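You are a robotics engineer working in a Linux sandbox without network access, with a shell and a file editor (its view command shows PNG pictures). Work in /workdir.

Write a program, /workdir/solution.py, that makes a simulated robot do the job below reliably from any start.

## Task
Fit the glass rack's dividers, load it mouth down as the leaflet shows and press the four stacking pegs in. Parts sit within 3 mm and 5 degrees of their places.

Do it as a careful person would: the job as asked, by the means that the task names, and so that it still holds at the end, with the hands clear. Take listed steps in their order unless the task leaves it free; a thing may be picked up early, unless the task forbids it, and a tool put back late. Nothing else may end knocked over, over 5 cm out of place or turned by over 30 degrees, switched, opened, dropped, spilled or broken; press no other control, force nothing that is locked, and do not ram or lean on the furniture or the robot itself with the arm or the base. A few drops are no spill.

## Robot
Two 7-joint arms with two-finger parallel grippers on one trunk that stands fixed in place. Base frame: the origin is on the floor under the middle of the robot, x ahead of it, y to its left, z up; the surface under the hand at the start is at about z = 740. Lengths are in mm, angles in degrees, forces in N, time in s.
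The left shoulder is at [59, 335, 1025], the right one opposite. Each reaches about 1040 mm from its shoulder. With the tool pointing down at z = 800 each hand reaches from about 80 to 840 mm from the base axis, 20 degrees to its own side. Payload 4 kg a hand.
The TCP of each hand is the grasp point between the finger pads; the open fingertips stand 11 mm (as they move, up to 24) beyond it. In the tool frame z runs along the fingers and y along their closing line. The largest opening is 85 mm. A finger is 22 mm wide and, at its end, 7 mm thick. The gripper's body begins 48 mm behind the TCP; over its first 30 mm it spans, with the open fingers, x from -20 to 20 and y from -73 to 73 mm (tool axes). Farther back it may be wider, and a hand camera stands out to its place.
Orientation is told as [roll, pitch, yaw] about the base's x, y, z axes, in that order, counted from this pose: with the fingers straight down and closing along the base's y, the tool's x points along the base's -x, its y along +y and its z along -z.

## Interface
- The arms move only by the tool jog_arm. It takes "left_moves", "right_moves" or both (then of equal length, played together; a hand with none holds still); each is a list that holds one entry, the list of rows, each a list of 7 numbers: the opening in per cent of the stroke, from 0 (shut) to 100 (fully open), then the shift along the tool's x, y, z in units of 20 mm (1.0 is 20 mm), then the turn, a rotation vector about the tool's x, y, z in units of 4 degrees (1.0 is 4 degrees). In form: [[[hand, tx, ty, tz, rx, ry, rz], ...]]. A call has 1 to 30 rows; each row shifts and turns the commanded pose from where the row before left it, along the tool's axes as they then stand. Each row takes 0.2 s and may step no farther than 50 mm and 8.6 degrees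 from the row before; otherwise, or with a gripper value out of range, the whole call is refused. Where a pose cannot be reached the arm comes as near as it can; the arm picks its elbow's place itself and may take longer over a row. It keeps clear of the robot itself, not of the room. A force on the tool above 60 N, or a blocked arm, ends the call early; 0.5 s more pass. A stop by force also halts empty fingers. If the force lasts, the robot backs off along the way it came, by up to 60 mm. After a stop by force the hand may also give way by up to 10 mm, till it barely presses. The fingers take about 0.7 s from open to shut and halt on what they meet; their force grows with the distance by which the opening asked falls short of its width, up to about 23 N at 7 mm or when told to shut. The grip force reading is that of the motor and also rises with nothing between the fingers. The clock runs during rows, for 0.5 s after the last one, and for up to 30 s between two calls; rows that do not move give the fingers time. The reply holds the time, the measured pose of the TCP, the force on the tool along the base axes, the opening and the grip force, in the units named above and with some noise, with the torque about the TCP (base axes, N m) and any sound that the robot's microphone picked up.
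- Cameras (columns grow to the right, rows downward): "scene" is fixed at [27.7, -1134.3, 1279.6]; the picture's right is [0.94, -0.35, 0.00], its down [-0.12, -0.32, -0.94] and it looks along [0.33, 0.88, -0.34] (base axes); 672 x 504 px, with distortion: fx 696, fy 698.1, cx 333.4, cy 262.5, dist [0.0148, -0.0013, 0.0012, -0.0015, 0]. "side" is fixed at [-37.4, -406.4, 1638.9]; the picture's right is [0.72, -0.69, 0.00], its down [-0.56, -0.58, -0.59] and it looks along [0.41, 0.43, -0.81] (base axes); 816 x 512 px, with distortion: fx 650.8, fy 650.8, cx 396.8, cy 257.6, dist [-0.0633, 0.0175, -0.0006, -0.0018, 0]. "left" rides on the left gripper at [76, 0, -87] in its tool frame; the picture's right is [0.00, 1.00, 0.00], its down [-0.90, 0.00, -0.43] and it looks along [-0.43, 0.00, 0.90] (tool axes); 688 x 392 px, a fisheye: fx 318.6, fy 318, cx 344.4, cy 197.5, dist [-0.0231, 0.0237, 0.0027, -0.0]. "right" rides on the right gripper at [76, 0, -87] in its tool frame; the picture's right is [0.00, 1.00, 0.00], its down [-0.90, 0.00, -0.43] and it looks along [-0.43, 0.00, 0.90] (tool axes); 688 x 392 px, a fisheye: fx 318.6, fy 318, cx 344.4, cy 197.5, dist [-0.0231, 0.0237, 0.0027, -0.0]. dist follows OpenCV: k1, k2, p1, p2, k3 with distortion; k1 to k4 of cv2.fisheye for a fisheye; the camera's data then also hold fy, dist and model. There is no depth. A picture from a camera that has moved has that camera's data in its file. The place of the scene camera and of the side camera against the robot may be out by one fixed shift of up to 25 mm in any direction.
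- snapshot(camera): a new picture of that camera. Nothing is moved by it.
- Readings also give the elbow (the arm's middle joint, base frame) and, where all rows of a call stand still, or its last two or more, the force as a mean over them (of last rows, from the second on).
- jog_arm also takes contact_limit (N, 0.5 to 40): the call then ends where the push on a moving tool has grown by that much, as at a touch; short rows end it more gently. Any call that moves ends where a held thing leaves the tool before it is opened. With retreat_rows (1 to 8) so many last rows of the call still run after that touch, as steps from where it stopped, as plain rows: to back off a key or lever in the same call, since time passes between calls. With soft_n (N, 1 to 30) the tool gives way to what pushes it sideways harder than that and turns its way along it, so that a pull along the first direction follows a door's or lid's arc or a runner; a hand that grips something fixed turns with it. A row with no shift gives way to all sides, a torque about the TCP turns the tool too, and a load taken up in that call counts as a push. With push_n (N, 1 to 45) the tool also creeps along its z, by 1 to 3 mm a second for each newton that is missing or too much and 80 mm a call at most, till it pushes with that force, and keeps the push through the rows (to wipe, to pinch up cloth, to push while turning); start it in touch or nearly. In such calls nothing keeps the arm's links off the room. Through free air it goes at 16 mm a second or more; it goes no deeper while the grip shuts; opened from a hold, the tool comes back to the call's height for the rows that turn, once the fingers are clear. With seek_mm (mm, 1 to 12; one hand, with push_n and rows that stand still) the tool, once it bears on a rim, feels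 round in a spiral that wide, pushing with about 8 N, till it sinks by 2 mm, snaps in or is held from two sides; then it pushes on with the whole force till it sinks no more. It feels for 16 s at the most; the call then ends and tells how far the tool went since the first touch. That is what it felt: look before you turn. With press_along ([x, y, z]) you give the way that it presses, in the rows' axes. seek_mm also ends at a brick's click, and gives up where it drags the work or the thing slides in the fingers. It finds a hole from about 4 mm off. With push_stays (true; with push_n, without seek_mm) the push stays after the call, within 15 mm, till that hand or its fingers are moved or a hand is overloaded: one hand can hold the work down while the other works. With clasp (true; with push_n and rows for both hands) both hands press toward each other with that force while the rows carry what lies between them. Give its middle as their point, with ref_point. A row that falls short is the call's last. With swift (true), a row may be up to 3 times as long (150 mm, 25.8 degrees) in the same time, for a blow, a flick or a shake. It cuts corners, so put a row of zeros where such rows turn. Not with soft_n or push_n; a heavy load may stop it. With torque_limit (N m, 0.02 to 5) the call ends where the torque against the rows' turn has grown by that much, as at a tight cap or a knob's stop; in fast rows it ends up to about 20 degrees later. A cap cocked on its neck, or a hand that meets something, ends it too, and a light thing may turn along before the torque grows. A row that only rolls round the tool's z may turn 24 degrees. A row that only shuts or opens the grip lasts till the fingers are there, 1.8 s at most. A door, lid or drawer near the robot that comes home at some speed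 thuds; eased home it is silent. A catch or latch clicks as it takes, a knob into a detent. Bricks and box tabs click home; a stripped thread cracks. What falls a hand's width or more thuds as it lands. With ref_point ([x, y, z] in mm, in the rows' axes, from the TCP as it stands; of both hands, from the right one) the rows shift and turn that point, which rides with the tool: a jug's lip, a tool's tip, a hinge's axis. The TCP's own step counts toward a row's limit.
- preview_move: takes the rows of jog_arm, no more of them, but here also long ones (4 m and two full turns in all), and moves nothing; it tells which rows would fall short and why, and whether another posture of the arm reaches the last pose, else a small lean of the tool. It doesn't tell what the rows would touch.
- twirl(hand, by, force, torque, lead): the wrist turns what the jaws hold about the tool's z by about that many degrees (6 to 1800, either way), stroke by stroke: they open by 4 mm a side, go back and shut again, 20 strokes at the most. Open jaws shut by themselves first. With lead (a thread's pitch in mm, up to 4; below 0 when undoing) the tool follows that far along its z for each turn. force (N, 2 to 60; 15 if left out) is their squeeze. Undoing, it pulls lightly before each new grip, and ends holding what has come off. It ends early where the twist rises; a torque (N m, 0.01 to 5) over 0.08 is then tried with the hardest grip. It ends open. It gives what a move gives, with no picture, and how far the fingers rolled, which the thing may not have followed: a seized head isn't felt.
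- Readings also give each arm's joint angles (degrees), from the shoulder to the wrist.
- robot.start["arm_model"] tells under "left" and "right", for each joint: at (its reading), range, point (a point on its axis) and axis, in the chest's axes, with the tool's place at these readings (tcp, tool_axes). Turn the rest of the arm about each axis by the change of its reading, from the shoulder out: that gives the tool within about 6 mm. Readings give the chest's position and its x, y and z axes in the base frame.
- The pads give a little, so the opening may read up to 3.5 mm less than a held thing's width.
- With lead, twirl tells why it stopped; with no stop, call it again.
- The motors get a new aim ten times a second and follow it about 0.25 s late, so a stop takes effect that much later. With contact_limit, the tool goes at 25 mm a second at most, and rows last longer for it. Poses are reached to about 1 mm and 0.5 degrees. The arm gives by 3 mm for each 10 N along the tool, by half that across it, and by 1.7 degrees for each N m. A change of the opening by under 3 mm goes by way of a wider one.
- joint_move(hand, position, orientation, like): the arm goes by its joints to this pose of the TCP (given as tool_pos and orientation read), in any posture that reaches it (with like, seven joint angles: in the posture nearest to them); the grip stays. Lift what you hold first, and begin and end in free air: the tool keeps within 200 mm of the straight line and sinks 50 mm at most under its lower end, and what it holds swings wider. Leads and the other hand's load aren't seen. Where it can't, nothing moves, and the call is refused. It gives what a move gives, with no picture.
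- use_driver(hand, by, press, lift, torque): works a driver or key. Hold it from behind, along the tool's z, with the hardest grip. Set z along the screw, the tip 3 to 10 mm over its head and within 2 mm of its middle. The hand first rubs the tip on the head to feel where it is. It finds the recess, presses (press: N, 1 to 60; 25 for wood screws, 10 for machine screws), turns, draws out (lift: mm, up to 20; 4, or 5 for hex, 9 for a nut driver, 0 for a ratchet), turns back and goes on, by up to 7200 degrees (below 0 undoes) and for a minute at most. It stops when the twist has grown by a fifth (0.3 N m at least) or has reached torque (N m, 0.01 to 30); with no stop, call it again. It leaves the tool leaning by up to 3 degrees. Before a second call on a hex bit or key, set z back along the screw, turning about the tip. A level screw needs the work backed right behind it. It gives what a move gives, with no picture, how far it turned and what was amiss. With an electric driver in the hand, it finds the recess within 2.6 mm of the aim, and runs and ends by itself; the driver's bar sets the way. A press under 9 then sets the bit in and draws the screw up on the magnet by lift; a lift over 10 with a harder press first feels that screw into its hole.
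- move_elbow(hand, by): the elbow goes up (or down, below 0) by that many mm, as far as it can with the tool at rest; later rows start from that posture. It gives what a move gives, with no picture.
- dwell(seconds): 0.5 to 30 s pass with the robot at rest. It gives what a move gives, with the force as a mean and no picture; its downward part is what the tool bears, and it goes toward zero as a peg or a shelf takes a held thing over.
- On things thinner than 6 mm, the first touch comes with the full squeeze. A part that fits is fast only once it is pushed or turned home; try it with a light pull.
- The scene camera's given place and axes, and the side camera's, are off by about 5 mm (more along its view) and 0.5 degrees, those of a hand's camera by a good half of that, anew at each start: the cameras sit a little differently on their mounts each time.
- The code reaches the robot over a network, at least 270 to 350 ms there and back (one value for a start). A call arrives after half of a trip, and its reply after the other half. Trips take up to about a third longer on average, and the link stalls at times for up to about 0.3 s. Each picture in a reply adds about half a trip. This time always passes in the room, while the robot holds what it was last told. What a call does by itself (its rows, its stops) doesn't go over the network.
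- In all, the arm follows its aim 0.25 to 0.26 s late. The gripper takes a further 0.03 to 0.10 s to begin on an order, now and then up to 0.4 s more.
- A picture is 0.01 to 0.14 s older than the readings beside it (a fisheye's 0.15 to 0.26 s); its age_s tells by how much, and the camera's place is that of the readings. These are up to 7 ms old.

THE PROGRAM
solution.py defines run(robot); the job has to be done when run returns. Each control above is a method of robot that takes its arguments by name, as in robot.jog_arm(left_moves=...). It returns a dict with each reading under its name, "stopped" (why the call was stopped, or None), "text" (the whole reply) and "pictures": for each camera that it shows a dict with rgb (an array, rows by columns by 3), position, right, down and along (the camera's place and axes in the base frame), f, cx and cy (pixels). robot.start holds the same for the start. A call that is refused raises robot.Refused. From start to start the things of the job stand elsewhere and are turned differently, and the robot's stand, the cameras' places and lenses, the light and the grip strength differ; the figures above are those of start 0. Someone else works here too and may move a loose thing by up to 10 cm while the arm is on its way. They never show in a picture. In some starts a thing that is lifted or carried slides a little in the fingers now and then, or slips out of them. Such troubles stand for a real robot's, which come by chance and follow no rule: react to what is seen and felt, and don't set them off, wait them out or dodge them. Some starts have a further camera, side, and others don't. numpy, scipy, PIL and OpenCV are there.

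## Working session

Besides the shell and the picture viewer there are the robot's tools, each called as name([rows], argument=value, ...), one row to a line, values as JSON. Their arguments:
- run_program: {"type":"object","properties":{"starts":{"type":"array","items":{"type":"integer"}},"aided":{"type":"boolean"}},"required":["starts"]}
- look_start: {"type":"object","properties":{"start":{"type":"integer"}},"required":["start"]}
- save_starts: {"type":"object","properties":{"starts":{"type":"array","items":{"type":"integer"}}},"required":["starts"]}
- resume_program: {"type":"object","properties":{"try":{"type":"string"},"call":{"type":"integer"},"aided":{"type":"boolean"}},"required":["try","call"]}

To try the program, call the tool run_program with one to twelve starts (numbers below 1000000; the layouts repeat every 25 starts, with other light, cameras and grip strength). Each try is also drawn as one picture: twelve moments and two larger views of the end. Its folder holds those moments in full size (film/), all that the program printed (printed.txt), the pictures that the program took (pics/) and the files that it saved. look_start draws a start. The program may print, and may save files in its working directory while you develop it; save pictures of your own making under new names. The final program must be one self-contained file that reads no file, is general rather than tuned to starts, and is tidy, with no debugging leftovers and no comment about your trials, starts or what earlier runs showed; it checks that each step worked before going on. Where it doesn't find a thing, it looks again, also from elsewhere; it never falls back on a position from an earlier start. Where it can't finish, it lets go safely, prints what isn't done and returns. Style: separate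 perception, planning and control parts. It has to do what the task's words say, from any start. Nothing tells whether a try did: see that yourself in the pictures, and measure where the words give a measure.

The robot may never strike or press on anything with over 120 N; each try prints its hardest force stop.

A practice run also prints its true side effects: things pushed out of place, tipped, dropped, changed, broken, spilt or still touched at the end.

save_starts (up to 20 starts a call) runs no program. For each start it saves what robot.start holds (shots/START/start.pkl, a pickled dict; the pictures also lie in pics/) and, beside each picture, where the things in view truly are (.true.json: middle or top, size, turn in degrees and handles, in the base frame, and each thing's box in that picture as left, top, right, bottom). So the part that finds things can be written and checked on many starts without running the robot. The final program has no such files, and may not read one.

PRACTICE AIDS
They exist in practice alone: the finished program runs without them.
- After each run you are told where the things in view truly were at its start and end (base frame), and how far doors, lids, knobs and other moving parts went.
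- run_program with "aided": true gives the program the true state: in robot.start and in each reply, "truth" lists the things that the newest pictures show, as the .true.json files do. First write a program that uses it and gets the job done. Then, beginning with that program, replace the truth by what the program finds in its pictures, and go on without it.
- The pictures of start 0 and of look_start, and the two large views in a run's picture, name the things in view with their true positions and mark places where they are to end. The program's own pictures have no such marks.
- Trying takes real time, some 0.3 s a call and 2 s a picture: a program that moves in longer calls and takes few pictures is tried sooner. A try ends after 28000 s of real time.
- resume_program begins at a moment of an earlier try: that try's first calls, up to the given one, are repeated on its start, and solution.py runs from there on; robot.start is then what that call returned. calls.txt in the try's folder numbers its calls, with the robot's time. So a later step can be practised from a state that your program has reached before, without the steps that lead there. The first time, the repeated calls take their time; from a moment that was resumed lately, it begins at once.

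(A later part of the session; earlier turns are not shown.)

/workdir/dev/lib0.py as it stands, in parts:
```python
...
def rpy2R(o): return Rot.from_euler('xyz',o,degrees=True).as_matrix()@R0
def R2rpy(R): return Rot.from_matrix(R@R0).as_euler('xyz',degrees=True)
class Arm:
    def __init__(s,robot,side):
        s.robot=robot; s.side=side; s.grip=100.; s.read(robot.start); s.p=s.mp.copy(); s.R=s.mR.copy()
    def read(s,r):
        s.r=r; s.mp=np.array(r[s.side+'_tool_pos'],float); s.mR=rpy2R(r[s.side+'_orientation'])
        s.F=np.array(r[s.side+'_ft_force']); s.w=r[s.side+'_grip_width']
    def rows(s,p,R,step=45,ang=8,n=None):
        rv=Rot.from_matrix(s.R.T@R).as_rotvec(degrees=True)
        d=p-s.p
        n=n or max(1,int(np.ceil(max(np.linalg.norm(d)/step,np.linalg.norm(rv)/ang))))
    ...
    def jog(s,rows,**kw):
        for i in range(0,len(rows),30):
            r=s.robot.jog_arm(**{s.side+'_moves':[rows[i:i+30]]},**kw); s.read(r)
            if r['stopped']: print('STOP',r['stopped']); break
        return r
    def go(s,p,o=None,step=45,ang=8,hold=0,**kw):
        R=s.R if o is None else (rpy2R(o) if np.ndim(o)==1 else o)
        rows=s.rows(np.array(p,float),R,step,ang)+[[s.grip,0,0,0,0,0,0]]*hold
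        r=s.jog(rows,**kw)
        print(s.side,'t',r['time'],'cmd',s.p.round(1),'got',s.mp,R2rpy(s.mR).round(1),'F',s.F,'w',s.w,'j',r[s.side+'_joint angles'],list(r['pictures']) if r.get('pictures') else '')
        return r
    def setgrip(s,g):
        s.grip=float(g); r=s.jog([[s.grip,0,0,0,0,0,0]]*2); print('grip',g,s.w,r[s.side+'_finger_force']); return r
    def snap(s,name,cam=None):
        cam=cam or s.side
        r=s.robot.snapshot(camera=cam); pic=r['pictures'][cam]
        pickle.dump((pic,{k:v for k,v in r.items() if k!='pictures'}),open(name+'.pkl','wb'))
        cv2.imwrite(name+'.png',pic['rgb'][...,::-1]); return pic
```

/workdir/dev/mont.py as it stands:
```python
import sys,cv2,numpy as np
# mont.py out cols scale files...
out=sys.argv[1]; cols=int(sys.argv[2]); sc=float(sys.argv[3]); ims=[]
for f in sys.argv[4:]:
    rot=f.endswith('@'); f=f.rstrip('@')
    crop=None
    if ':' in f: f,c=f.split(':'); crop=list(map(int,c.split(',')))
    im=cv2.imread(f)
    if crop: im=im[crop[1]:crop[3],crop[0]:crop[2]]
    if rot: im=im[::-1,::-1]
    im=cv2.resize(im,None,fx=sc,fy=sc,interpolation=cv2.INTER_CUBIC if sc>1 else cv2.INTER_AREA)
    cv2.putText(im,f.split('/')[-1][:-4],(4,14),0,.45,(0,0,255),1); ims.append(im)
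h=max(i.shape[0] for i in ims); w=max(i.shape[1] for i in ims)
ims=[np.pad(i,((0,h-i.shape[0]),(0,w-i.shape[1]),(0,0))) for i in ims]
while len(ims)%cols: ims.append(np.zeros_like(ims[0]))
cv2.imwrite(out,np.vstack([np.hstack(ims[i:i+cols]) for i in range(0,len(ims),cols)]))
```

View /tmp/m.png

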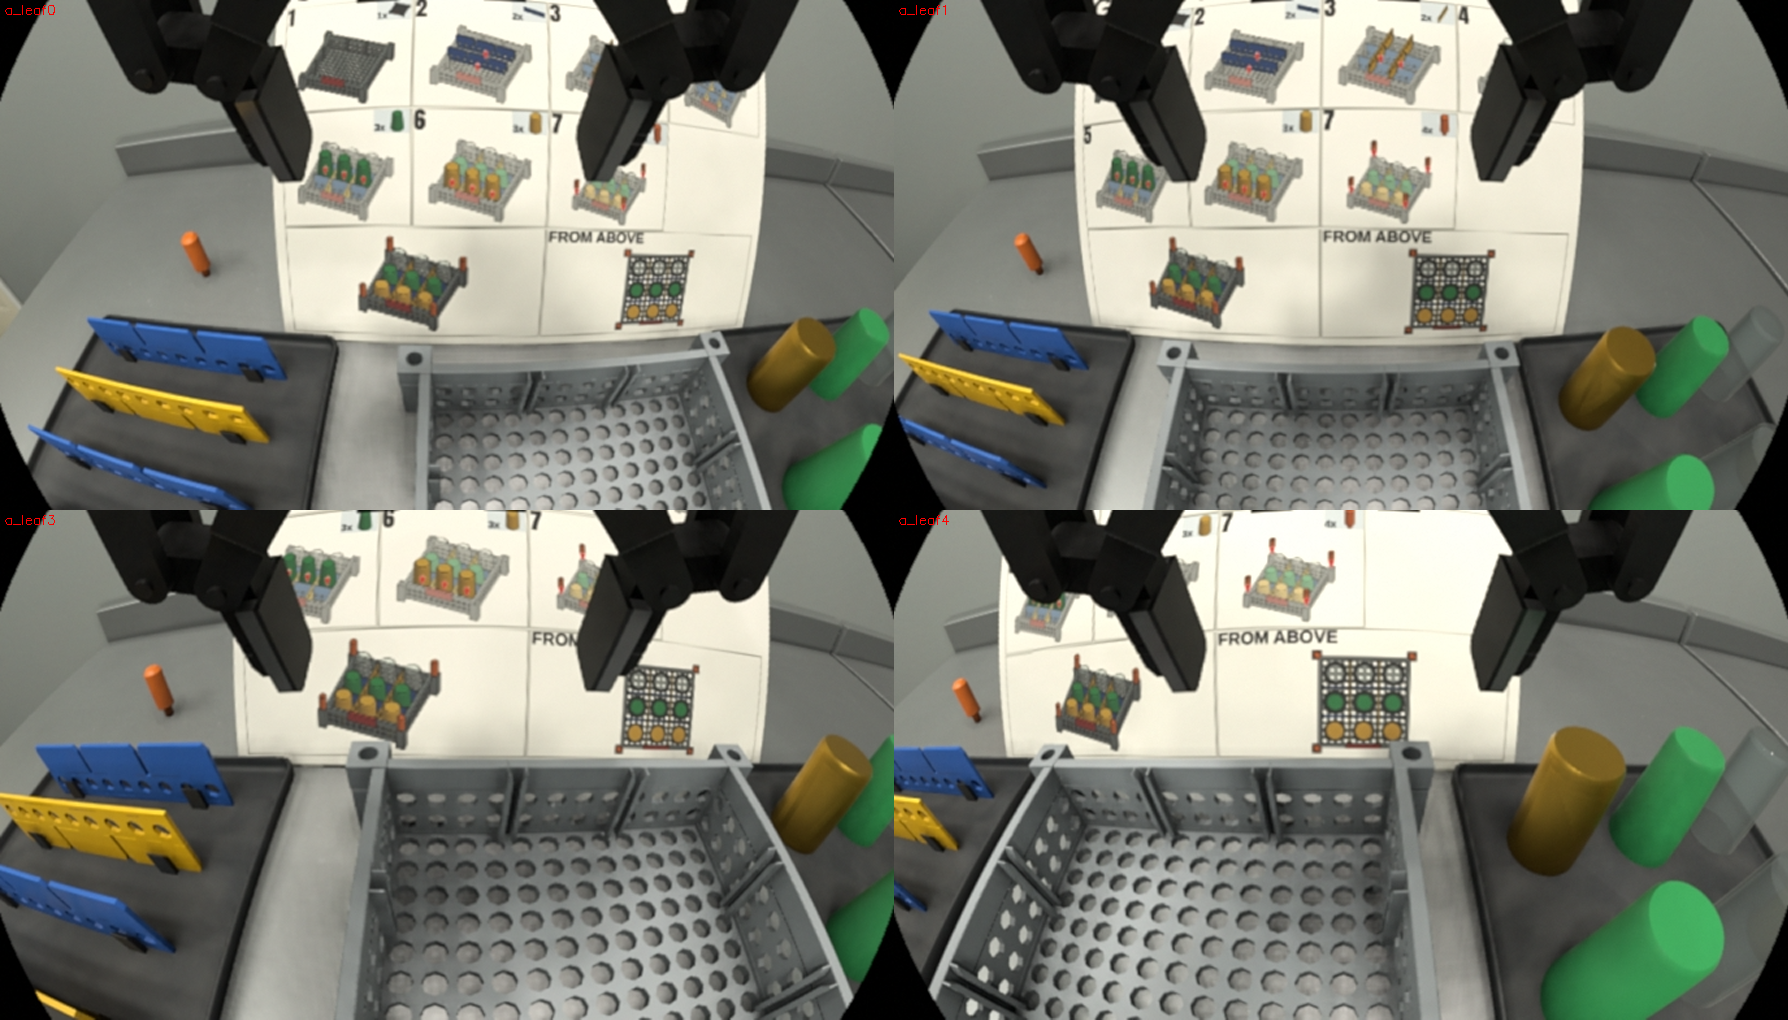

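View /tmp/m2.png

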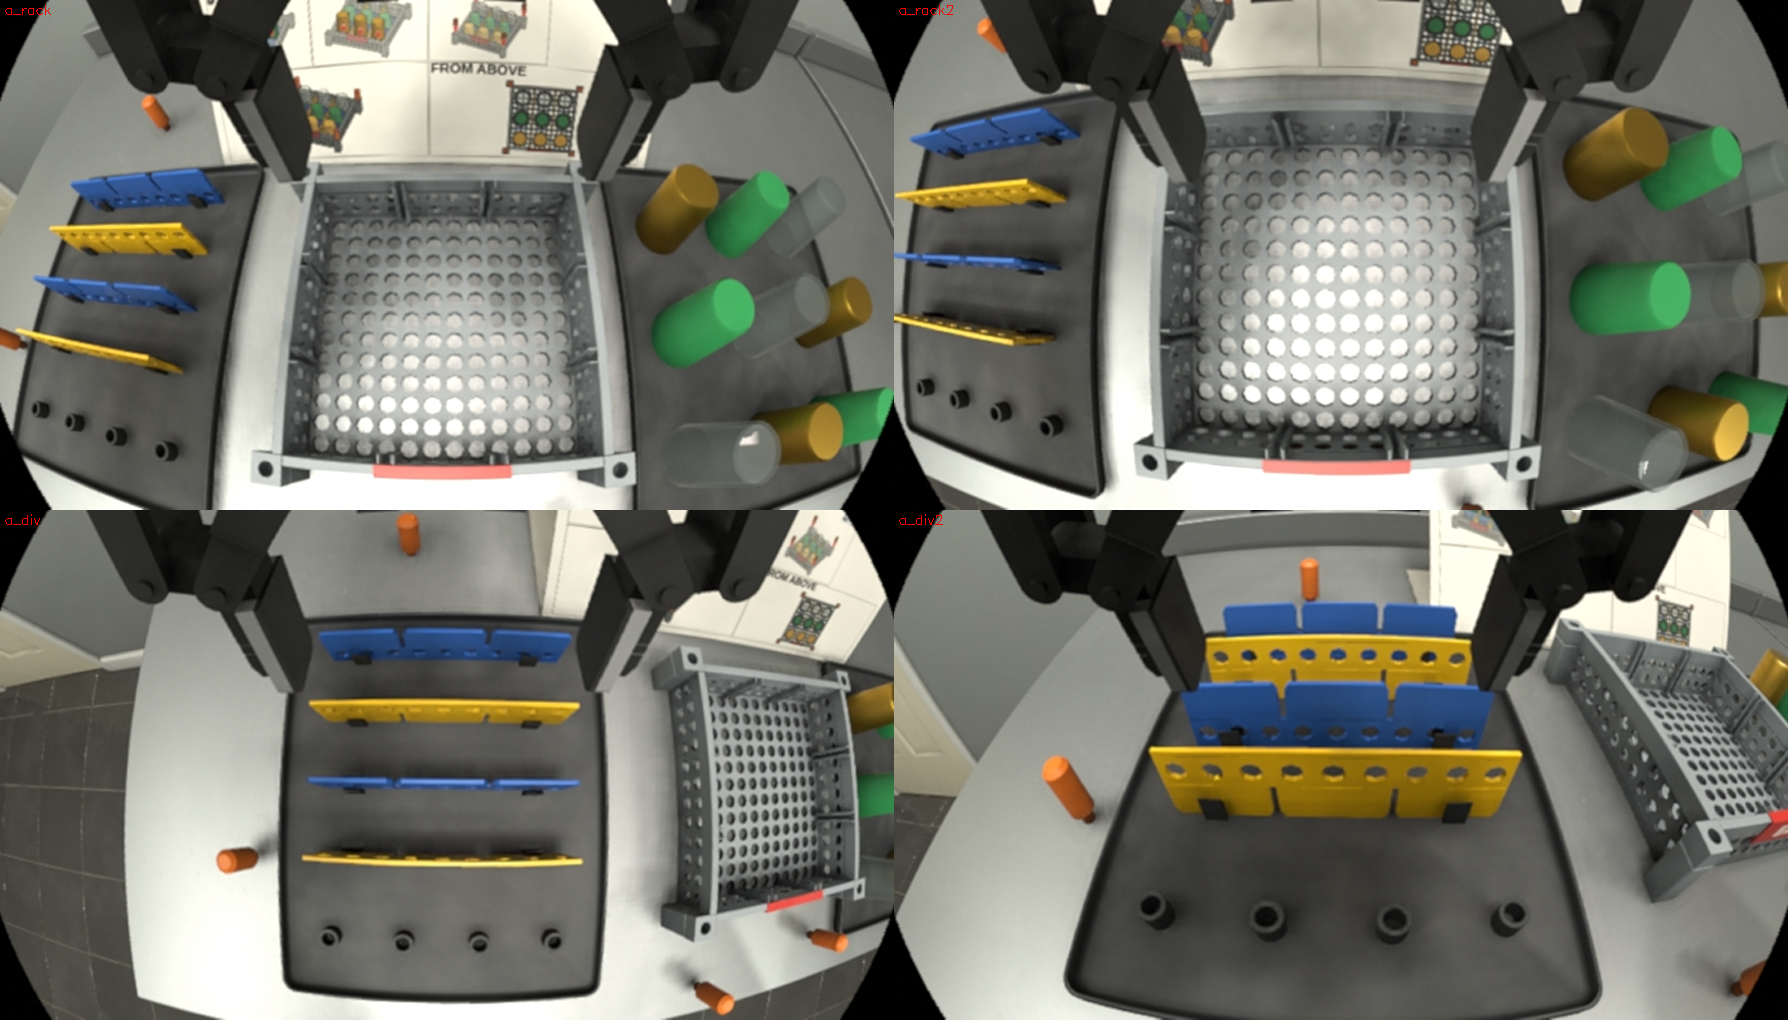

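```bash
cd /workdir
cat > dev/cam.py <<'E'
import numpy as np, cv2, pickle
class Cam:
    def __init__(s,pic):
        s.pic=pic; s.rgb=pic['rgb']; s.p=np.array(pic['position'],float)
        M=np.array([pic['right'],pic['down'],pic['along']],float).T
        u,_,vt=np.linalg.svd(M); s.R=u@vt
        s.f=np.array([pic['f'],pic.get('fy',pic['f'])]); s.c=np.array([pic['cx'],pic['cy']]); s.k=np.array(pic.get('dist',[0]*5),float); s.fish=pic.get('model')=='fisheye'
    def proj(s,P):
        q=(np.asarray(P,float)-s.p)@s.R
        if s.fish:
            r=np.hypot(q[...,0],q[...,1]); t=np.arctan2(r,q[...,2]); t2=t*t; k=s.k
            d=t*(1+t2*(k[0]+t2*(k[1]+t2*(k[2]+t2*k[3]))))
            return q[...,:2]*(d/np.maximum(r,1e-9))[...,None]*s.f+s.c
        x=q[...,0]/q[...,2]; y=q[...,1]/q[...,2]; r2=x*x+y*y; k=s.k
        g=1+r2*(k[0]+r2*(k[1]+r2*k[4]))
        return np.stack([x*g+2*k[2]*x*y+k[3]*(r2+2*x*x),y*g+k[2]*(r2+2*y*y)+2*k[3]*x*y],-1)*s.f+s.c
    def ray(s,uv):
        m=(np.asarray(uv,float)-s.c)/s.f
        if s.fish:
            d=np.hypot(m[...,0],m[...,1]); t=d.copy(); k=s.k
            for _ in range(8):
                t2=t*t; t=d/(1+t2*(k[0]+t2*(k[1]+t2*(k[2]+t2*k[3]))))
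            q=np.concatenate([m*(np.sin(t)/np.maximum(d,1e-9))[...,None],np.cos(t)[...,None]],-1)
        else:
            q=np.concatenate([m,np.ones_like(m[...,:1])],-1)
            for _ in range(8):
                q[...,:2]+=m-(s.proj(q@s.R.T+s.p)-s.c)/s.f
            q/=np.linalg.norm(q,axis=-1,keepdims=True)
        return q@s.R.T
    def onz(s,uv,z):
        d=s.ray(uv); return s.p+d*((z-s.p[2])/d[...,2])[...,None]
    def plane(s,o,a,b,ra,rb,res=.25,grid=0):
        A=np.arange(ra[0],ra[1],res); B=np.arange(rb[0],rb[1],res)
        P=np.asarray(o,float)+A[None,:,None]*np.asarray(a,float)+B[:,None,None]*np.asarray(b,float)
        uv=s.proj(P).astype(np.float32)
        im=cv2.remap(np.ascontiguousarray(s.rgb[...,::-1]),uv[...,0],uv[...,1],cv2.INTER_CUBIC)
        if grid:
            for v in np.arange(np.ceil(ra[0]/grid)*grid,ra[1],grid):
                x=int(round((v-ra[0])/res)); cv2.line(im,(x,0),(x,8),(0,0,255)); cv2.putText(im,'%g'%v,(x-8,20),0,.35,(0,0,255))
                for w in np.arange(np.ceil(rb[0]/grid)*grid,rb[1],grid):
                    y=int(round((w-rb[0])/res)); im[y:y+1,max(x-1,0):x+2]=(0,0,255); im[max(y-1,0):y+2,x:x+1]=(0,0,255)
            for w in np.arange(np.ceil(rb[0]/grid)*grid,rb[1],grid):
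                y=int(round((w-rb[0])/res)); cv2.putText(im,'%g'%w,(0,y+4),0,.35,(0,0,255))
        return im
def load(f):
    pic,r=pickle.load(open(f,'rb')); c=Cam(pic); c.r=r; return c
E
python3 - <<'E'
import re
s=open('/workdir/dev/lib0.py').read()
s=s.replace("""        r=s.jog(rows,**kw)
""","""        r=s.jog(rows,**kw)
        if np.linalg.norm(s.mp-s.p)>4 or r['stopped']:
            print('SHORT',[l for l in r['text'].split('\\n') if l.split(':')[0] not in r and not l.startswith('truth')]); s.p=s.mp.copy(); s.R=s.mR.copy()
""")
open('/workdir/dev/lib0.py','w').write(s)
E
cat > dev/e2.py <<'E'
def run(robot):
    L=Arm(robot,'left'); R=Arm(robot,'right')
    r=R.go([450,-400,1050],[0,0,0],hold=1)
    r=L.go([560,0,1000],[0,0,0],hold=2); L.snap('c0'); print([l for l in r['text'].split('\n') if 'allow' in l])
    L.go([560,0,900],[0,0,0],hold=2); L.snap('c1')
    L.go([560,0,930],[0,0,-45],hold=2); L.snap('c2')
    L.go([560,0,930],[0,0,-90],hold=2); L.snap('c3')
    L.go([560,0,930],[0,0,-135],hold=2); L.snap('c4')
    L.go([540,0,930],[0,0,-180],hold=2); L.snap('c5')
    L.go([560,0,930],[0,0,-90],hold=2)
    L.go([560,0,930],[0,0,0],hold=2)
    L.go([520,60,930],[0,12,0],hold=2); L.snap('c6')
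    L.go([560,-30,930],[15,0,0],hold=2); L.snap('c7')
    L.setgrip(0)
    L.go([520,32,840],[0,0,0],hold=2); L.snap('g1')
    L.go([520,108,840],[0,0,0],hold=2); L.snap('g2')
    L.go([595,97,840],[0,0,0],hold=2); L.snap('g3')
    L.go([560,-32,800],[0,-10,0],hold=2); L.snap('g4')
    L.go([560,0,880],[0,0,0],hold=2)
    L.go([625,32,815],[0,-15,0],hold=2); L.snap('g5')
    L.go([600,32,950],[0,-15,0],hold=2)
    for g in (25,50,75,100):
        L.setgrip(g); L.snap('f%d'%g)
    L.go([715,100,990],[0,-35,0],hold=2); L.snap('l0')
    L.go([715,-70,990],[0,-35,0],hold=2); L.snap('l1')
    L.go([680,-70,880],[0,-35,0],hold=2); L.snap('l2')
    L.go([560,0,1000],[0,0,0],hold=2)
    L.go([470,313,880],[0,-30,0],hold=2)
    L.go([480,313,820],[0,-30,0],hold=2); L.snap('d0')
    L.go([480,313,880],[0,-30,0],hold=2)
    L.go([480,476,880],[0,-30,0],hold=2)
    L.go([485,476,810],[0,-30,0],hold=2); L.snap('p0'); L.snap('p0s','scene');  L.snap('p0t','side')
    L.go([480,476,900],[0,-30,0],hold=2)
E
cat dev/lib0.py dev/e2.py > solution.py
```

```text
(no output)
```

run_program(starts=[1])

```text
start 1: the program ran to its end; ended at 76 s after 57 calls; force stops 0; side effects: none; picture: runs/004_start1/film.png
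truly, at the start (base frame, mm): glass rack middle [560.0, 0.0, 770.0], turned -90.0 degrees; blue divider middle [681.0, 310.0, 771.0], turned -91.0 degrees; yellow divider middle [626.0, 311.0, 771.0], turned -91.0 degrees; blue divider middle [571.0, 312.0, 771.0], turned -91.0 degrees; yellow divider middle [516.0, 313.0, 771.0], turned -91.0 degrees; brass measure middle [647.0, -197.0, 782.0], turned 89.0 degrees; brass measure middle [545.0, -361.0, 782.0], turned 89.0 degrees; brass measure middle [446.0, -276.0, 782.0], turned 89.0 degrees; green beaker middle [646.0, -280.0, 785.0], turned 89.0 degrees; green beaker middle [547.0, -195.0, 785.0], turned 89.0 degrees; green beaker middle [445.0, -359.0, 785.0], turned 89.0 degrees; tasting glass middle [447.0, -193.0, 788.0], turned 89.0 degrees; tasting glass middle [546.0, -278.0, 788.0], turned 89.0 degrees; tasting glass middle [645.0, -363.0, 788.0], turned 89.0 degrees; stacking peg middle [796.0, 342.0, 767.0], turned 168.0 degrees; stacking peg middle [510.0, 476.0, 767.0], turned -174.0 degrees
truly, at the end (base frame, mm): glass rack middle [560.0, 0.0, 770.0], turned -90.0 degrees; blue divider middle [681.0, 310.0, 771.0], turned -91.0 degrees; yellow divider middle [626.0, 311.0, 771.0], turned -91.0 degrees; blue divider middle [571.0, 312.0, 771.0], turned -91.0 degrees; yellow divider middle [516.0, 313.0, 771.0], turned -91.0 degrees; brass measure middle [647.0, -197.0, 782.0], turned 89.0 degrees; brass measure middle [545.0, -361.0, 782.0], turned 89.0 degrees; brass measure middle [446.0, -276.0, 782.0], turned 89.0 degrees; green beaker middle [646.0, -280.0, 785.0], turned 89.0 degrees; green beaker middle [547.0, -195.0, 785.0], turned 89.0 degrees; green beaker middle [445.0,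 -359.0, 785.0], turned 89.0 degrees; tasting glass middle [447.0, -193.0, 788.0], turned 89.0 degrees; tasting glass middle [546.0, -278.0, 788.0], turned 89.0 degrees; tasting glass middle [645.0, -363.0, 788.0], turned 89.0 degrees; stacking peg middle [796.0, 342.0, 767.0], turned 168.0 degrees; stacking peg middle [510.0, 476.0, 767.0], turned -174.0 degrees
eft t 32.6 cmd [520. 108. 840.] got [521.  108.4 839.2] [-0.1  0.  -0.1] F [-0.4 -0.4 -0.2] w 0.2 j [-10.3, 67.8, -80.0, 88.2, 67.2, 81.4, 105.9] 
left t 34.9 cmd [595.  97. 840.] got [595.6  97.1 838.9] [ 0.   0.1 -0.1] F [ 0.1 -0.1  0. ] w 0.2 j [-5.3, 71.2, -78.2, 70.6, 68.2, 85.6, 117.6] 
left t 37.5 cmd [560. -32. 800.] got [560.5 -31.8 799. ] [ 0.  -9.9  0.2] F [ 0.1  0.5 -0.8] w 0.2 j [9.7, 72.0, -72.3, 75.1, 77.6, 76.9, 98.1] 
left t 39.6 cmd [560.   0. 880.] got [5.607e+02 3.000e-01 8.796e+02] [ 0.  -0.1 -0.3] F [ 0.3 -0.6 -0.5] w 0.2 j [6.8, 68.6, -78.8, 63.9, 66.1, 89.8, 111.8] 
left t 41.5 cmd [625.  32. 815.] got [625.6  31.6 814.4] [  0.1 -15.1  -0.1] F [-0.1  0.2 -0.4] w 0.2 j [1.8, 70.7, -72.5, 76.1, 81.6, 74.6, 104.1] 
left t 44.1 cmd [600.  32. 950.] got [599.4  32.2 948.9] [  0.1 -15.1  -0.2] F [-0.3  0.2 -0.1] w 0.2 j [1.6, 59.7, -79.2, 72.3, 72.3, 85.2, 108.6] 
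grip 25 21.0 0.1
grip 50 42.9 0.1
grip 75 64.1 0.1
grip 100 84.8 0.1
left t 54.0 cmd [715. 100. 990.] got [715.6 100.  988.9] [ -0.2 -35.    0. ] F [ 0.5 -0.1  0.1] w 84.8 j [-7.5, 57.1, -76.7, 77.0, 87.7, 72.2, 109.3] 
left t 56.5 cmd [715. -70. 990.] got [713.9 -69.2 989.9] [ -0.2 -35.    0. ] F [ 0.7 -0.7 -1.1] w 84.8 j [18.5, 63.0, -71.2, 51.9, 89.9, 79.4, 111.2] 
left t 58.9 cmd [680. -70. 880.] got [680.5 -69.7 879.6] [ -0.1 -35.   -0. ] F [-0.5 -0.9 -0.6] w 84.8 j [15.9, 67.8, -67.1, 68.3, 96.0, 73.0, 94.4] 
left t 61.7 cmd [ 560.    0. 1000.] got [ 5.592e+02 -6.000e-01  9.997e+02] [ 0.  -0.1 -0.3] F [-0.5  0.  -0.2] w 84.8 j [11.0, 61.0, -82.5, 50.2, 62.9, 102.8, 118.0] 
left t 64.7 cmd [470. 313. 880.] got [470.8 313.9 880.3] [  0.1 -30.2  -0.1] F [ 0.8  1.2 -0.7] w 84.8 j [-49.9, 57.1, -92.1, 136.0, 97.2, 67.3, 85.7] 
left t 66.3 cmd [480. 313. 820.] got [481.4 313.9 819. ] [  0.1 -30.1  -0.1] F [ 0.6  0.9 -0.5] w 84.8 j [-44.7, 65.6, -81.9, 137.9, 110.9, 69.7, 78.7] 
left t 68.5 cmd [480. 313. 880.] got [480.6 313.  879.3] [  0.1 -30.2  -0.1] F [ 0.1  0.1 -0.7] w 84.8 j [-49.3, 57.5, -91.1, 134.5, 97.5, 67.1, 86.8] 
left t 70.6 cmd [480. 476. 880.] got [480.8 475.9 878.8] [  0.1 -30.1  -0.1] F [-0.1 -0.9 -0.4] w 84.8 j [-79.2, 65.5, -94.1, 128.3, 93.5, 59.4, 122.9] 
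left t 72.2 cmd [485. 476. 810.] got [486.3 475.5 808.9] [  0.1 -30.2  -0.1] F [-0.5 -0.5  0.7] w 84.8 j [-75.4, 73.6, -84.7, 130.9, 108.7, 59.6, 115.6] 
left t 75.8 cmd [480. 476. 900.] got [481.1 476.4 899.3] [  0.1 -30.2  -0.1] F [-0.2 -0.9 -0.1] w 84.8 j [-80.3, 63.0, -96.5, 126.7, 89.1, 59.3, 125.6]
```

```bash
cd /workdir; d=runs/004_start1; head -14 $d/printed.txt | cut -c1-220;  python3 dev/mont.py /tmp/m.png 2 1.3 $d/g1.png@ $d/g2.png@ $d/g3.png@ $d/g4.png@ $d/g5.png@ $d/d0.png@;  python3 dev/mont.py /tmp/m2.png 2 1.3 $d/l0.png@ $d/l1.png@ $d/l2.png@ $d/p0.png@
```

```text
right t 1.9 cmd [ 450. -400. 1050.] got [ 451.6 -399.9 1050.1] [0.1 0.  0. ] F [ 0.4  0.6 -0.6] w 85.3 j [-57.6, 28.2, -73.1, 89.7, 27.0, 82.3, 162.8] 
left t 4.3 cmd [ 560.    0. 1000.] got [560.3  -1.1 999.4] [0.  0.  0.1] F [ 0.  -0.3  1.2] w 85.2 j [21.4, 46.2, -31.4, 50.6, 22.1, 87.8, 134.8] 
["left joints allow a turn about the tool's z of: [50.0, -340.0]"]
left t 6.8 cmd [560.   0. 900.] got [ 5.591e+02 -1.000e-01  8.994e+02] [0.  0.  0.1] F [ 0.2  0.3 -0.7] w 85.2 j [19.7, 49.7, -30.5, 63.2, 23.9, 72.8, 131.9] 
left t 9.8 cmd [560.   0. 930.] got [5.599e+02 1.000e-01 9.301e+02] [ -0.2  -0.3 -45.1] F [-0.5 -0.2 -0.5] w 85.2 j [16.1, 50.5, -41.1, 60.1, 31.0, 78.9, 173.6] 
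left t 12.9 cmd [560.   0. 930.] got [ 5.576e+02 -3.000e-01  9.290e+02] [  0.3  -0.2 -67.2] F [-0.1 -0.5  0. ] w 85.2 j [11.4, 82.2, -117.3, 60.6, 97.1, 117.3, 175.2] 
left t 14.5 cmd [560.   0. 930.] got [5.578e+02 4.000e-01 9.293e+02] [  0.4  -0.2 -67.2] F [ 0.1 -1.  -0.5] w 85.2 j [11.3, 82.1, -117.2, 60.7, 97.0, 117.3, 175.1] 
SHORT []
left t 16.1 cmd [558.3   1.  929.2] got [558.3   1.  929.2] [  0.3  -0.2 -67.2] F [-0.1  0.3 -0.5] w 85.2 j [10.9, 81.6, -116.1, 60.6, 96.0, 116.6, 175.2] 
left t 17.8 cmd [560.   0. 930.] got [558.3   1.  929.3] [  0.3  -0.2 -67.2] F [-0.2  0.   0.1] w 85.2 j [10.9, 81.6, -116.1, 60.6, 96.0, 116.6, 175.2] 
left t 21.4 cmd [560.   0. 930.] got [558.    1.3 928.8] [ 0.  -0.2 22.5] F [0.  0.  0.5] w 85.2 j [7.5, 68.5, -87.8, 60.3, 70.3, 98.7, 88.7] 
SHORT []
left t 23.1 cmd [497.5  41.1 929.6] got [497.5  41.1 929.6] [-0.2 12.  22.8] F [-0.3  0.1  0.8] w 85.2 j [-2.2, 70.9, -94.7, 70.2, 61.2, 99.5, 84.8] 
left t 25.7 cmd [560. -30. 930.] got [559.6 -30.6 929.5] [14.9  0.1  0. ] F [-0.5 -0.5  0.5] w 85.2 j [26.9, 68.0, -69.6, 36.1, 68.6, 109.4, 121.0] 
```

View /tmp/m.png

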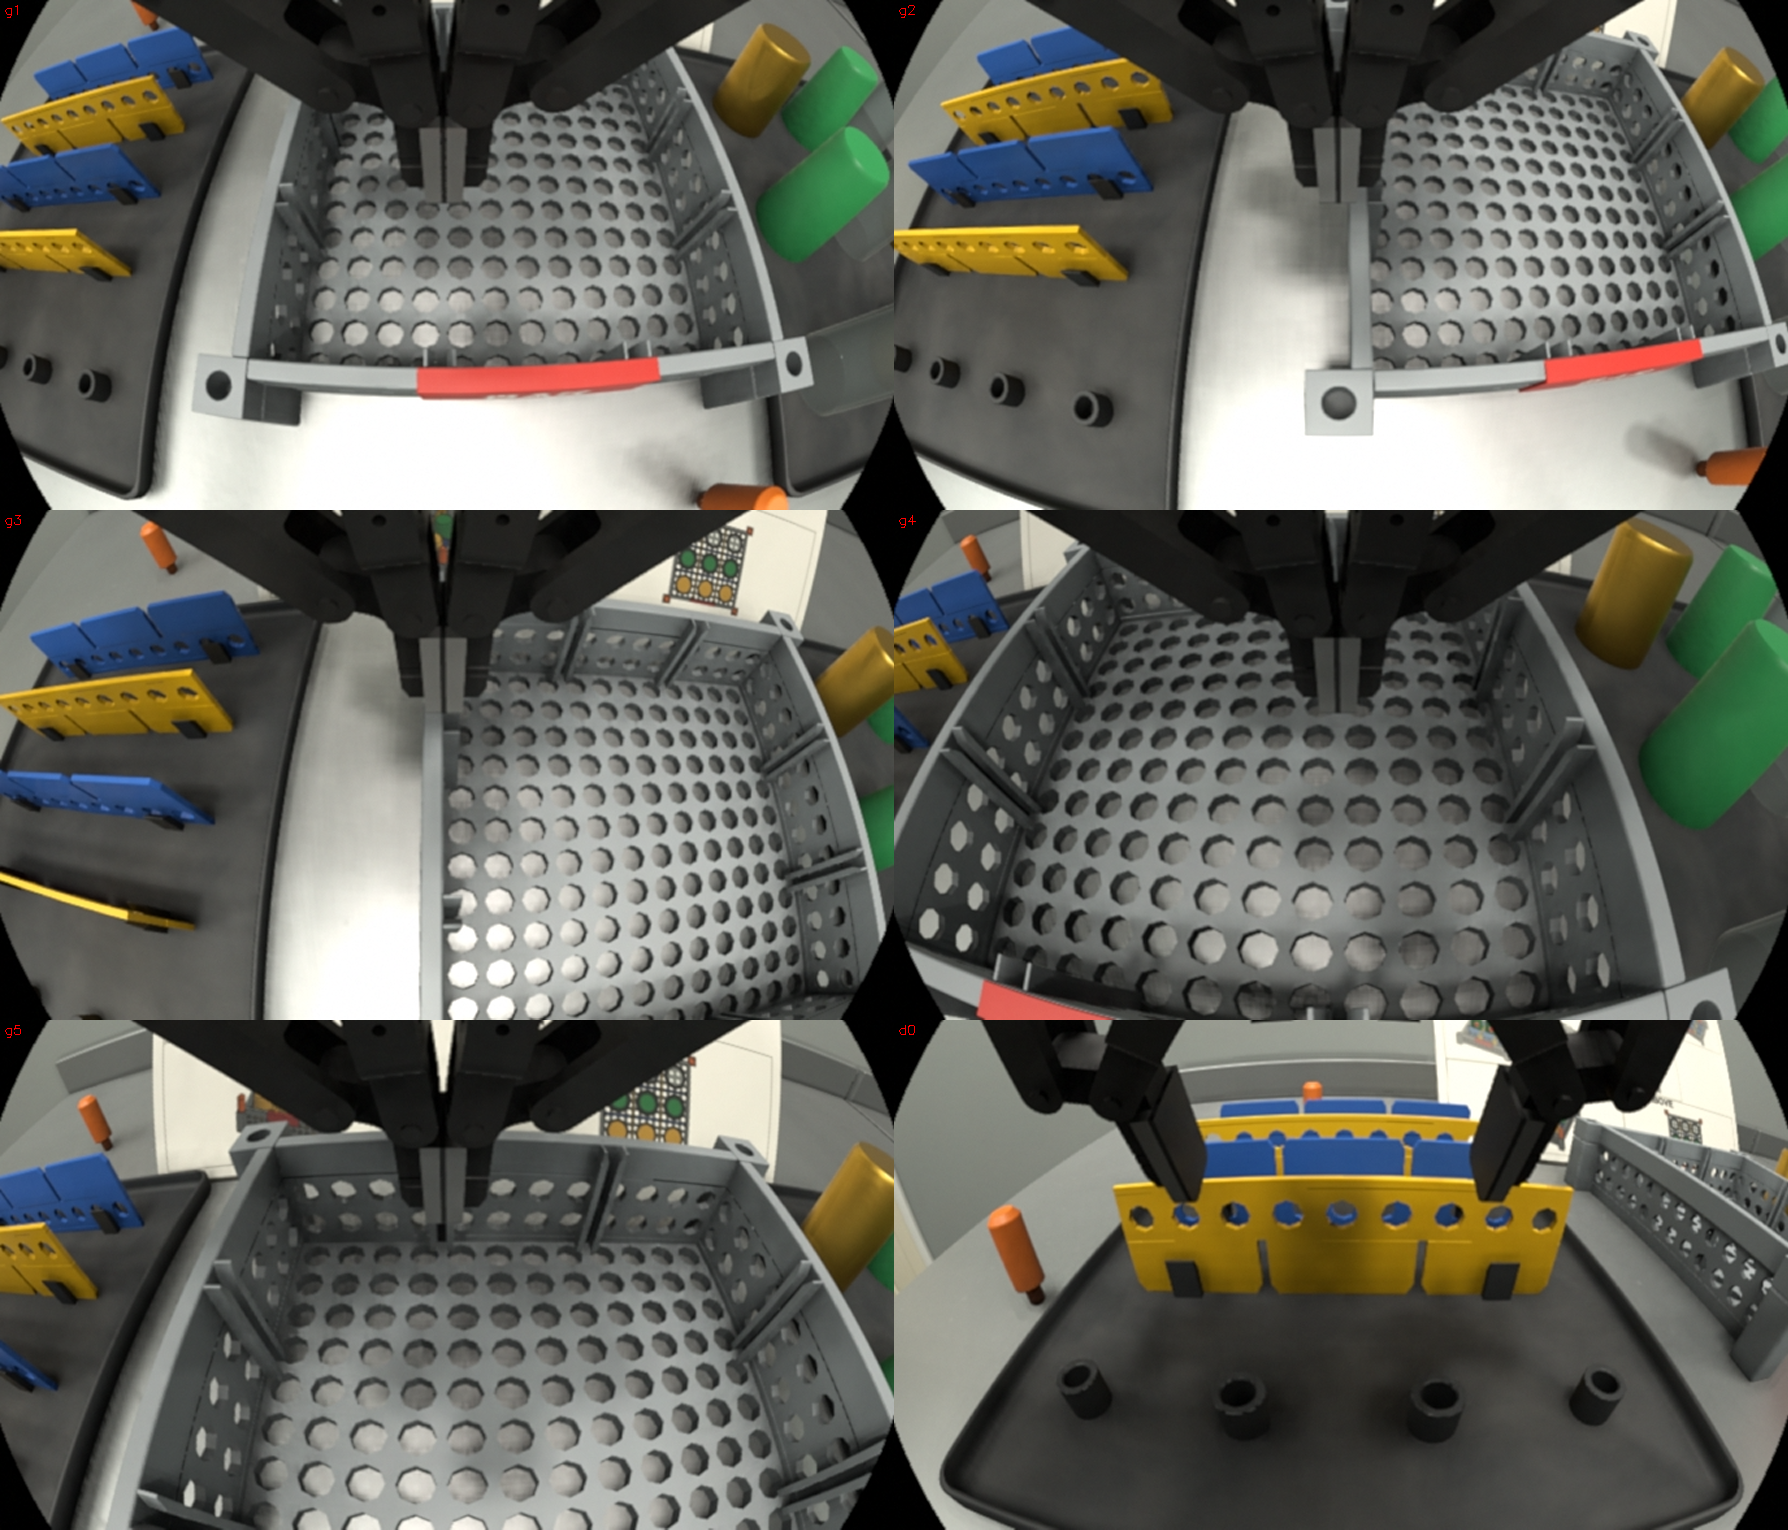

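View /tmp/m2.png

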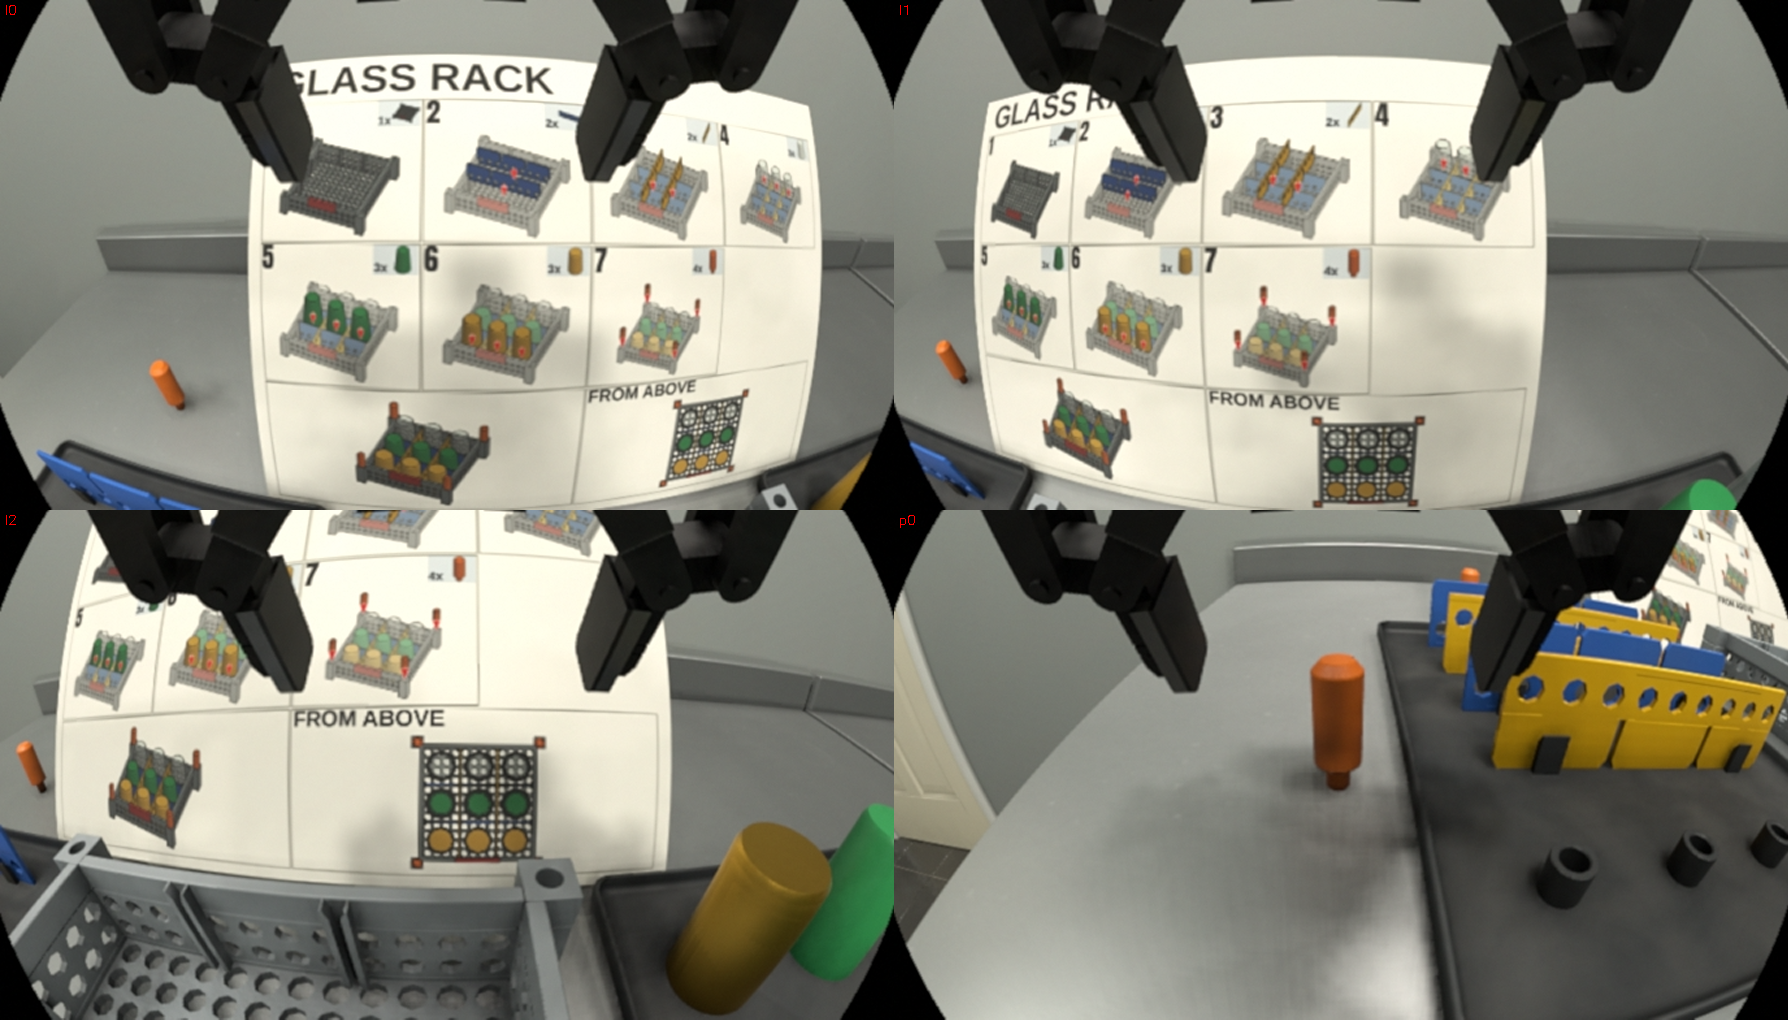

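```bash
cd /workdir; cat > /tmp/a.py <<'E'
import sys; sys.path.insert(0,'dev')
from cam import *
d='runs/004_start1/'
ims=[]
for n,z in (('c1',801),('c1',745)):
    c=load(d+n+'.pkl'); ims.append(c.plane([560,0,z],[0,-1,0],[-1,0,0],(-130,130),(-130,130),.3,20))
cv2.imwrite('/tmp/m.png',np.hstack(ims))
# camera in tool frame
exec(open('dev/lib0.py').read())
for n in ['c0','c1','c2','c3','c6','c7','g1','g4','l0','p0']:
    c=load(d+n+'.pkl'); R=rpy2R(c.r['left_orientation']); p=np.array(c.r['left_tool_pos'])
    print(n,((c.p-p)@R).round(2),Rot.from_matrix(R.T@c.R).as_euler('xyz',degrees=True).round(2),c.pic['age_s'])
E
python3 /tmp/a.py
```

```text
Traceback (most recent call last):
  File "/tmp/a.py", line 11, in <module>
    c=load(d+n+'.pkl'); R=rpy2R(c.r['left_orientation']); p=np.array(c.r['left_tool_pos'])
                                ~~~^^^^^^^^^^^^^^^^^^^^
KeyError: 'left_orientation'
```

View /tmp/m.png

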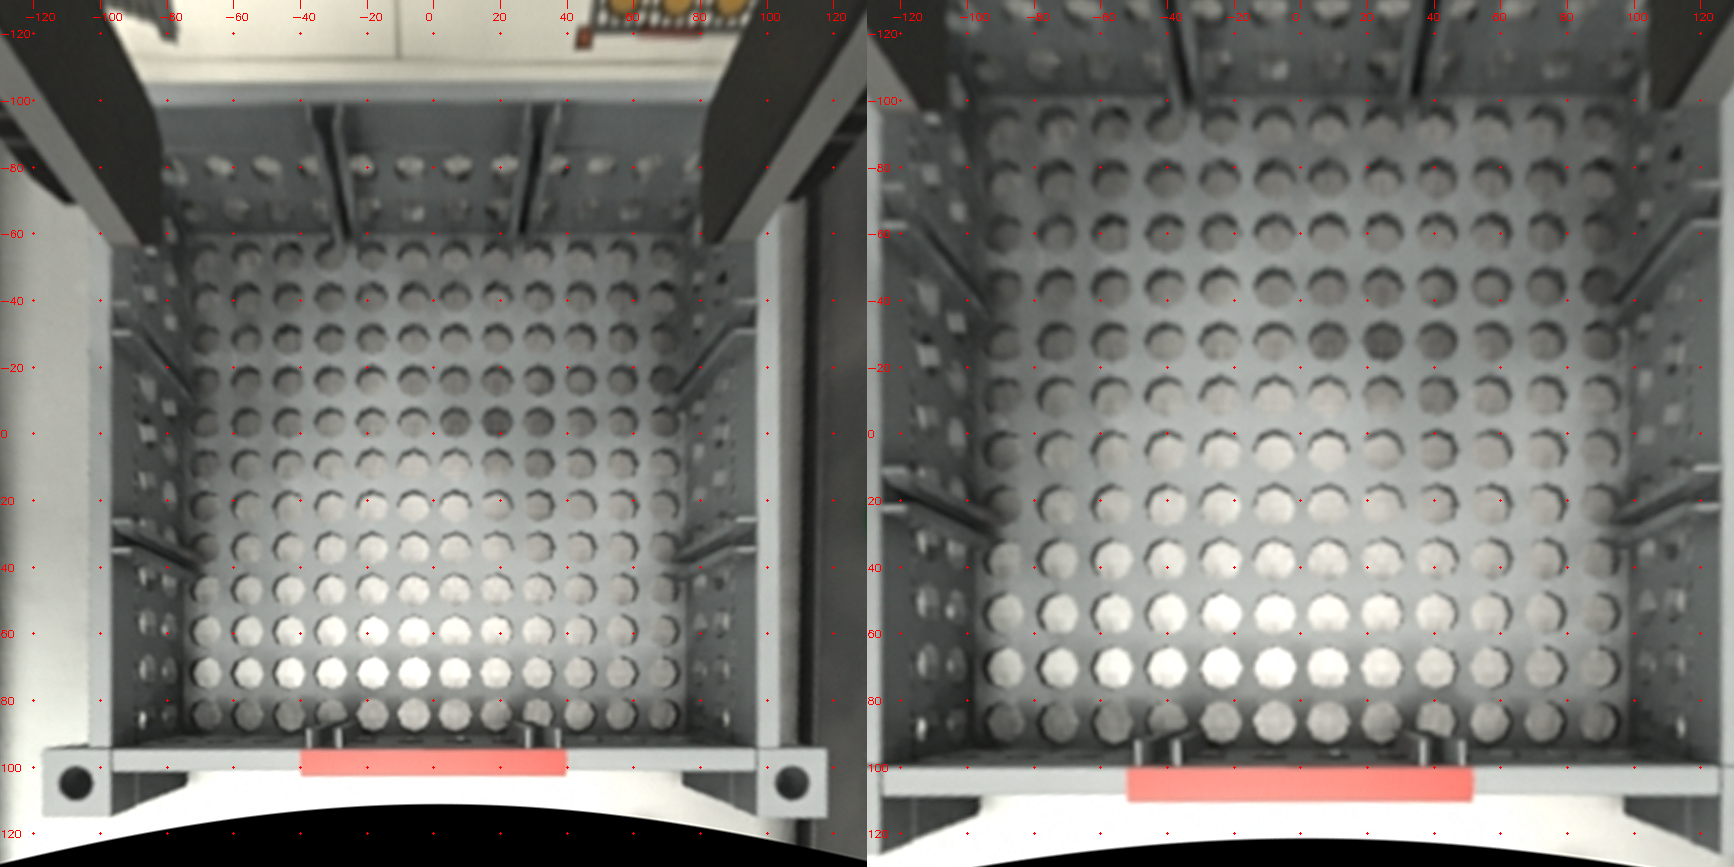

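```bash
cd /workdir
python3 - <<'E'
s=open('/workdir/dev/lib0.py').read()
s=s.replace("pickle.dump((pic,{k:v for k,v in r.items() if k!='pictures'})","pickle.dump((pic,{k:v for k,v in s.r.items() if k!='pictures'})")
s=s.replace("""print(s.side,'t',r['time'],'cmd',s.p.round(1),'got',s.mp,R2rpy(s.mR).round(1),'F',s.F,'w',s.w,'j',r[s.side+'_joint angles'],list(r['pictures']) if r.get('pictures') else '')""",
"""if s.verbose: print(s.side[0],r['time'],s.p.round(1),'err',(s.mp-s.p).round(1),R2rpy(s.mR).round(1),'F',s.F,'T',r[s.side+'_wrist_torque'],'w',s.w,{k:v for k,v in r.items() if 'sound' in k or 'heard' in k} or '')""")
s=s.replace("class Arm:\n","np.set_printoptions(suppress=True)\nclass Arm:\n    verbose=True\n")
open('/workdir/dev/lib0.py','w').write(s)
E
cat > dev/e3.py <<'E'
def run(robot):
    L=Arm(robot,'left'); R=Arm(robot,'right')
    r=R.go([450,-400,1050],[0,0,0],hold=1)
    L.grip=30
    jobs=[((571,312),(593,0),90),((681,310),(527,0),90),((516,313),(560,-33),0),((626,311),(560,33),0)]
    for i,(a,b,yaw) in enumerate(jobs):
        L.verbose=False
        L.go([*a,900],[0,0,89],hold=1); L.snap('d%d_a'%i)
        L.go([*a,835],hold=1); L.snap('d%d_b'%i)
        L.verbose=True
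        L.go([*a,802],contact_limit=5)
        L.setgrip(0); L.go([*a,802],hold=3)
        L.go([*a,825],step=10,hold=3)
        L.go([*a,900],hold=3); L.snap('d%d_c'%i)
        L.go([*b,900],[0,0,yaw],step=30,hold=1); L.snap('d%d_d'%i)
        L.go([*b,866],hold=3); L.snap('d%d_e'%i)
        for z in (850,835,820,806,800):
            r=L.go([*b,z],contact_limit=10,hold=0)
            if r['stopped']: break
        L.go(L.p,hold=3)
        L.setgrip(30)
        L.go([*b,900],hold=1); L.snap('d%d_f'%i)
    L.grip=100
    L.go([480,300,1000],[0,0,0])
    R.grip=80
    gl=[((447,-193),832,(626,66)),((546,-278),832,(626,0)),((645,-363),832,(626,-66)),
        ((547,-195),826,(560,66)),((445,-359),826,(560,0)),((646,-280),826,(560,-66)),
        ((647,-197),820,(494,66)),((446,-276),820,(494,0)),((545,-361),820,(494,-66))]
    for i,(a,top,b) in enumerate(gl):
        R.verbose=False
        R.go([*a,930],[0,0,0],hold=1); R.snap('g%d_a'%i)
        R.go([*a,top+35],hold=1); R.snap('g%d_b'%i)
        R.verbose=i in (0,3,6)
        R.go([*a,top-3],contact_limit=5)
        R.setgrip(0); R.go(R.p,hold=3)
        R.go([*a,930],step=30,hold=3); R.snap('g%d_c'%i)
        R.go([*b,930],step=30,hold=1); R.snap('g%d_d'%i)
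        R.go([*b,top+10],step=30,hold=1)
        R.verbose=True
        R.go([*b,top-8],contact_limit=3)
        R.verbose=i in (0,3,6)
        R.go(R.p,hold=3)
        R.setgrip(62)
        R.go([*b,930],hold=1); R.grip=80
    R.go([560,0,930],hold=1); R.snap('end')
    R.go([450,-400,1050],[0,0,0],hold=1)
E
cat dev/lib0.py dev/e3.py > solution.py
```

```text
(no output)
```

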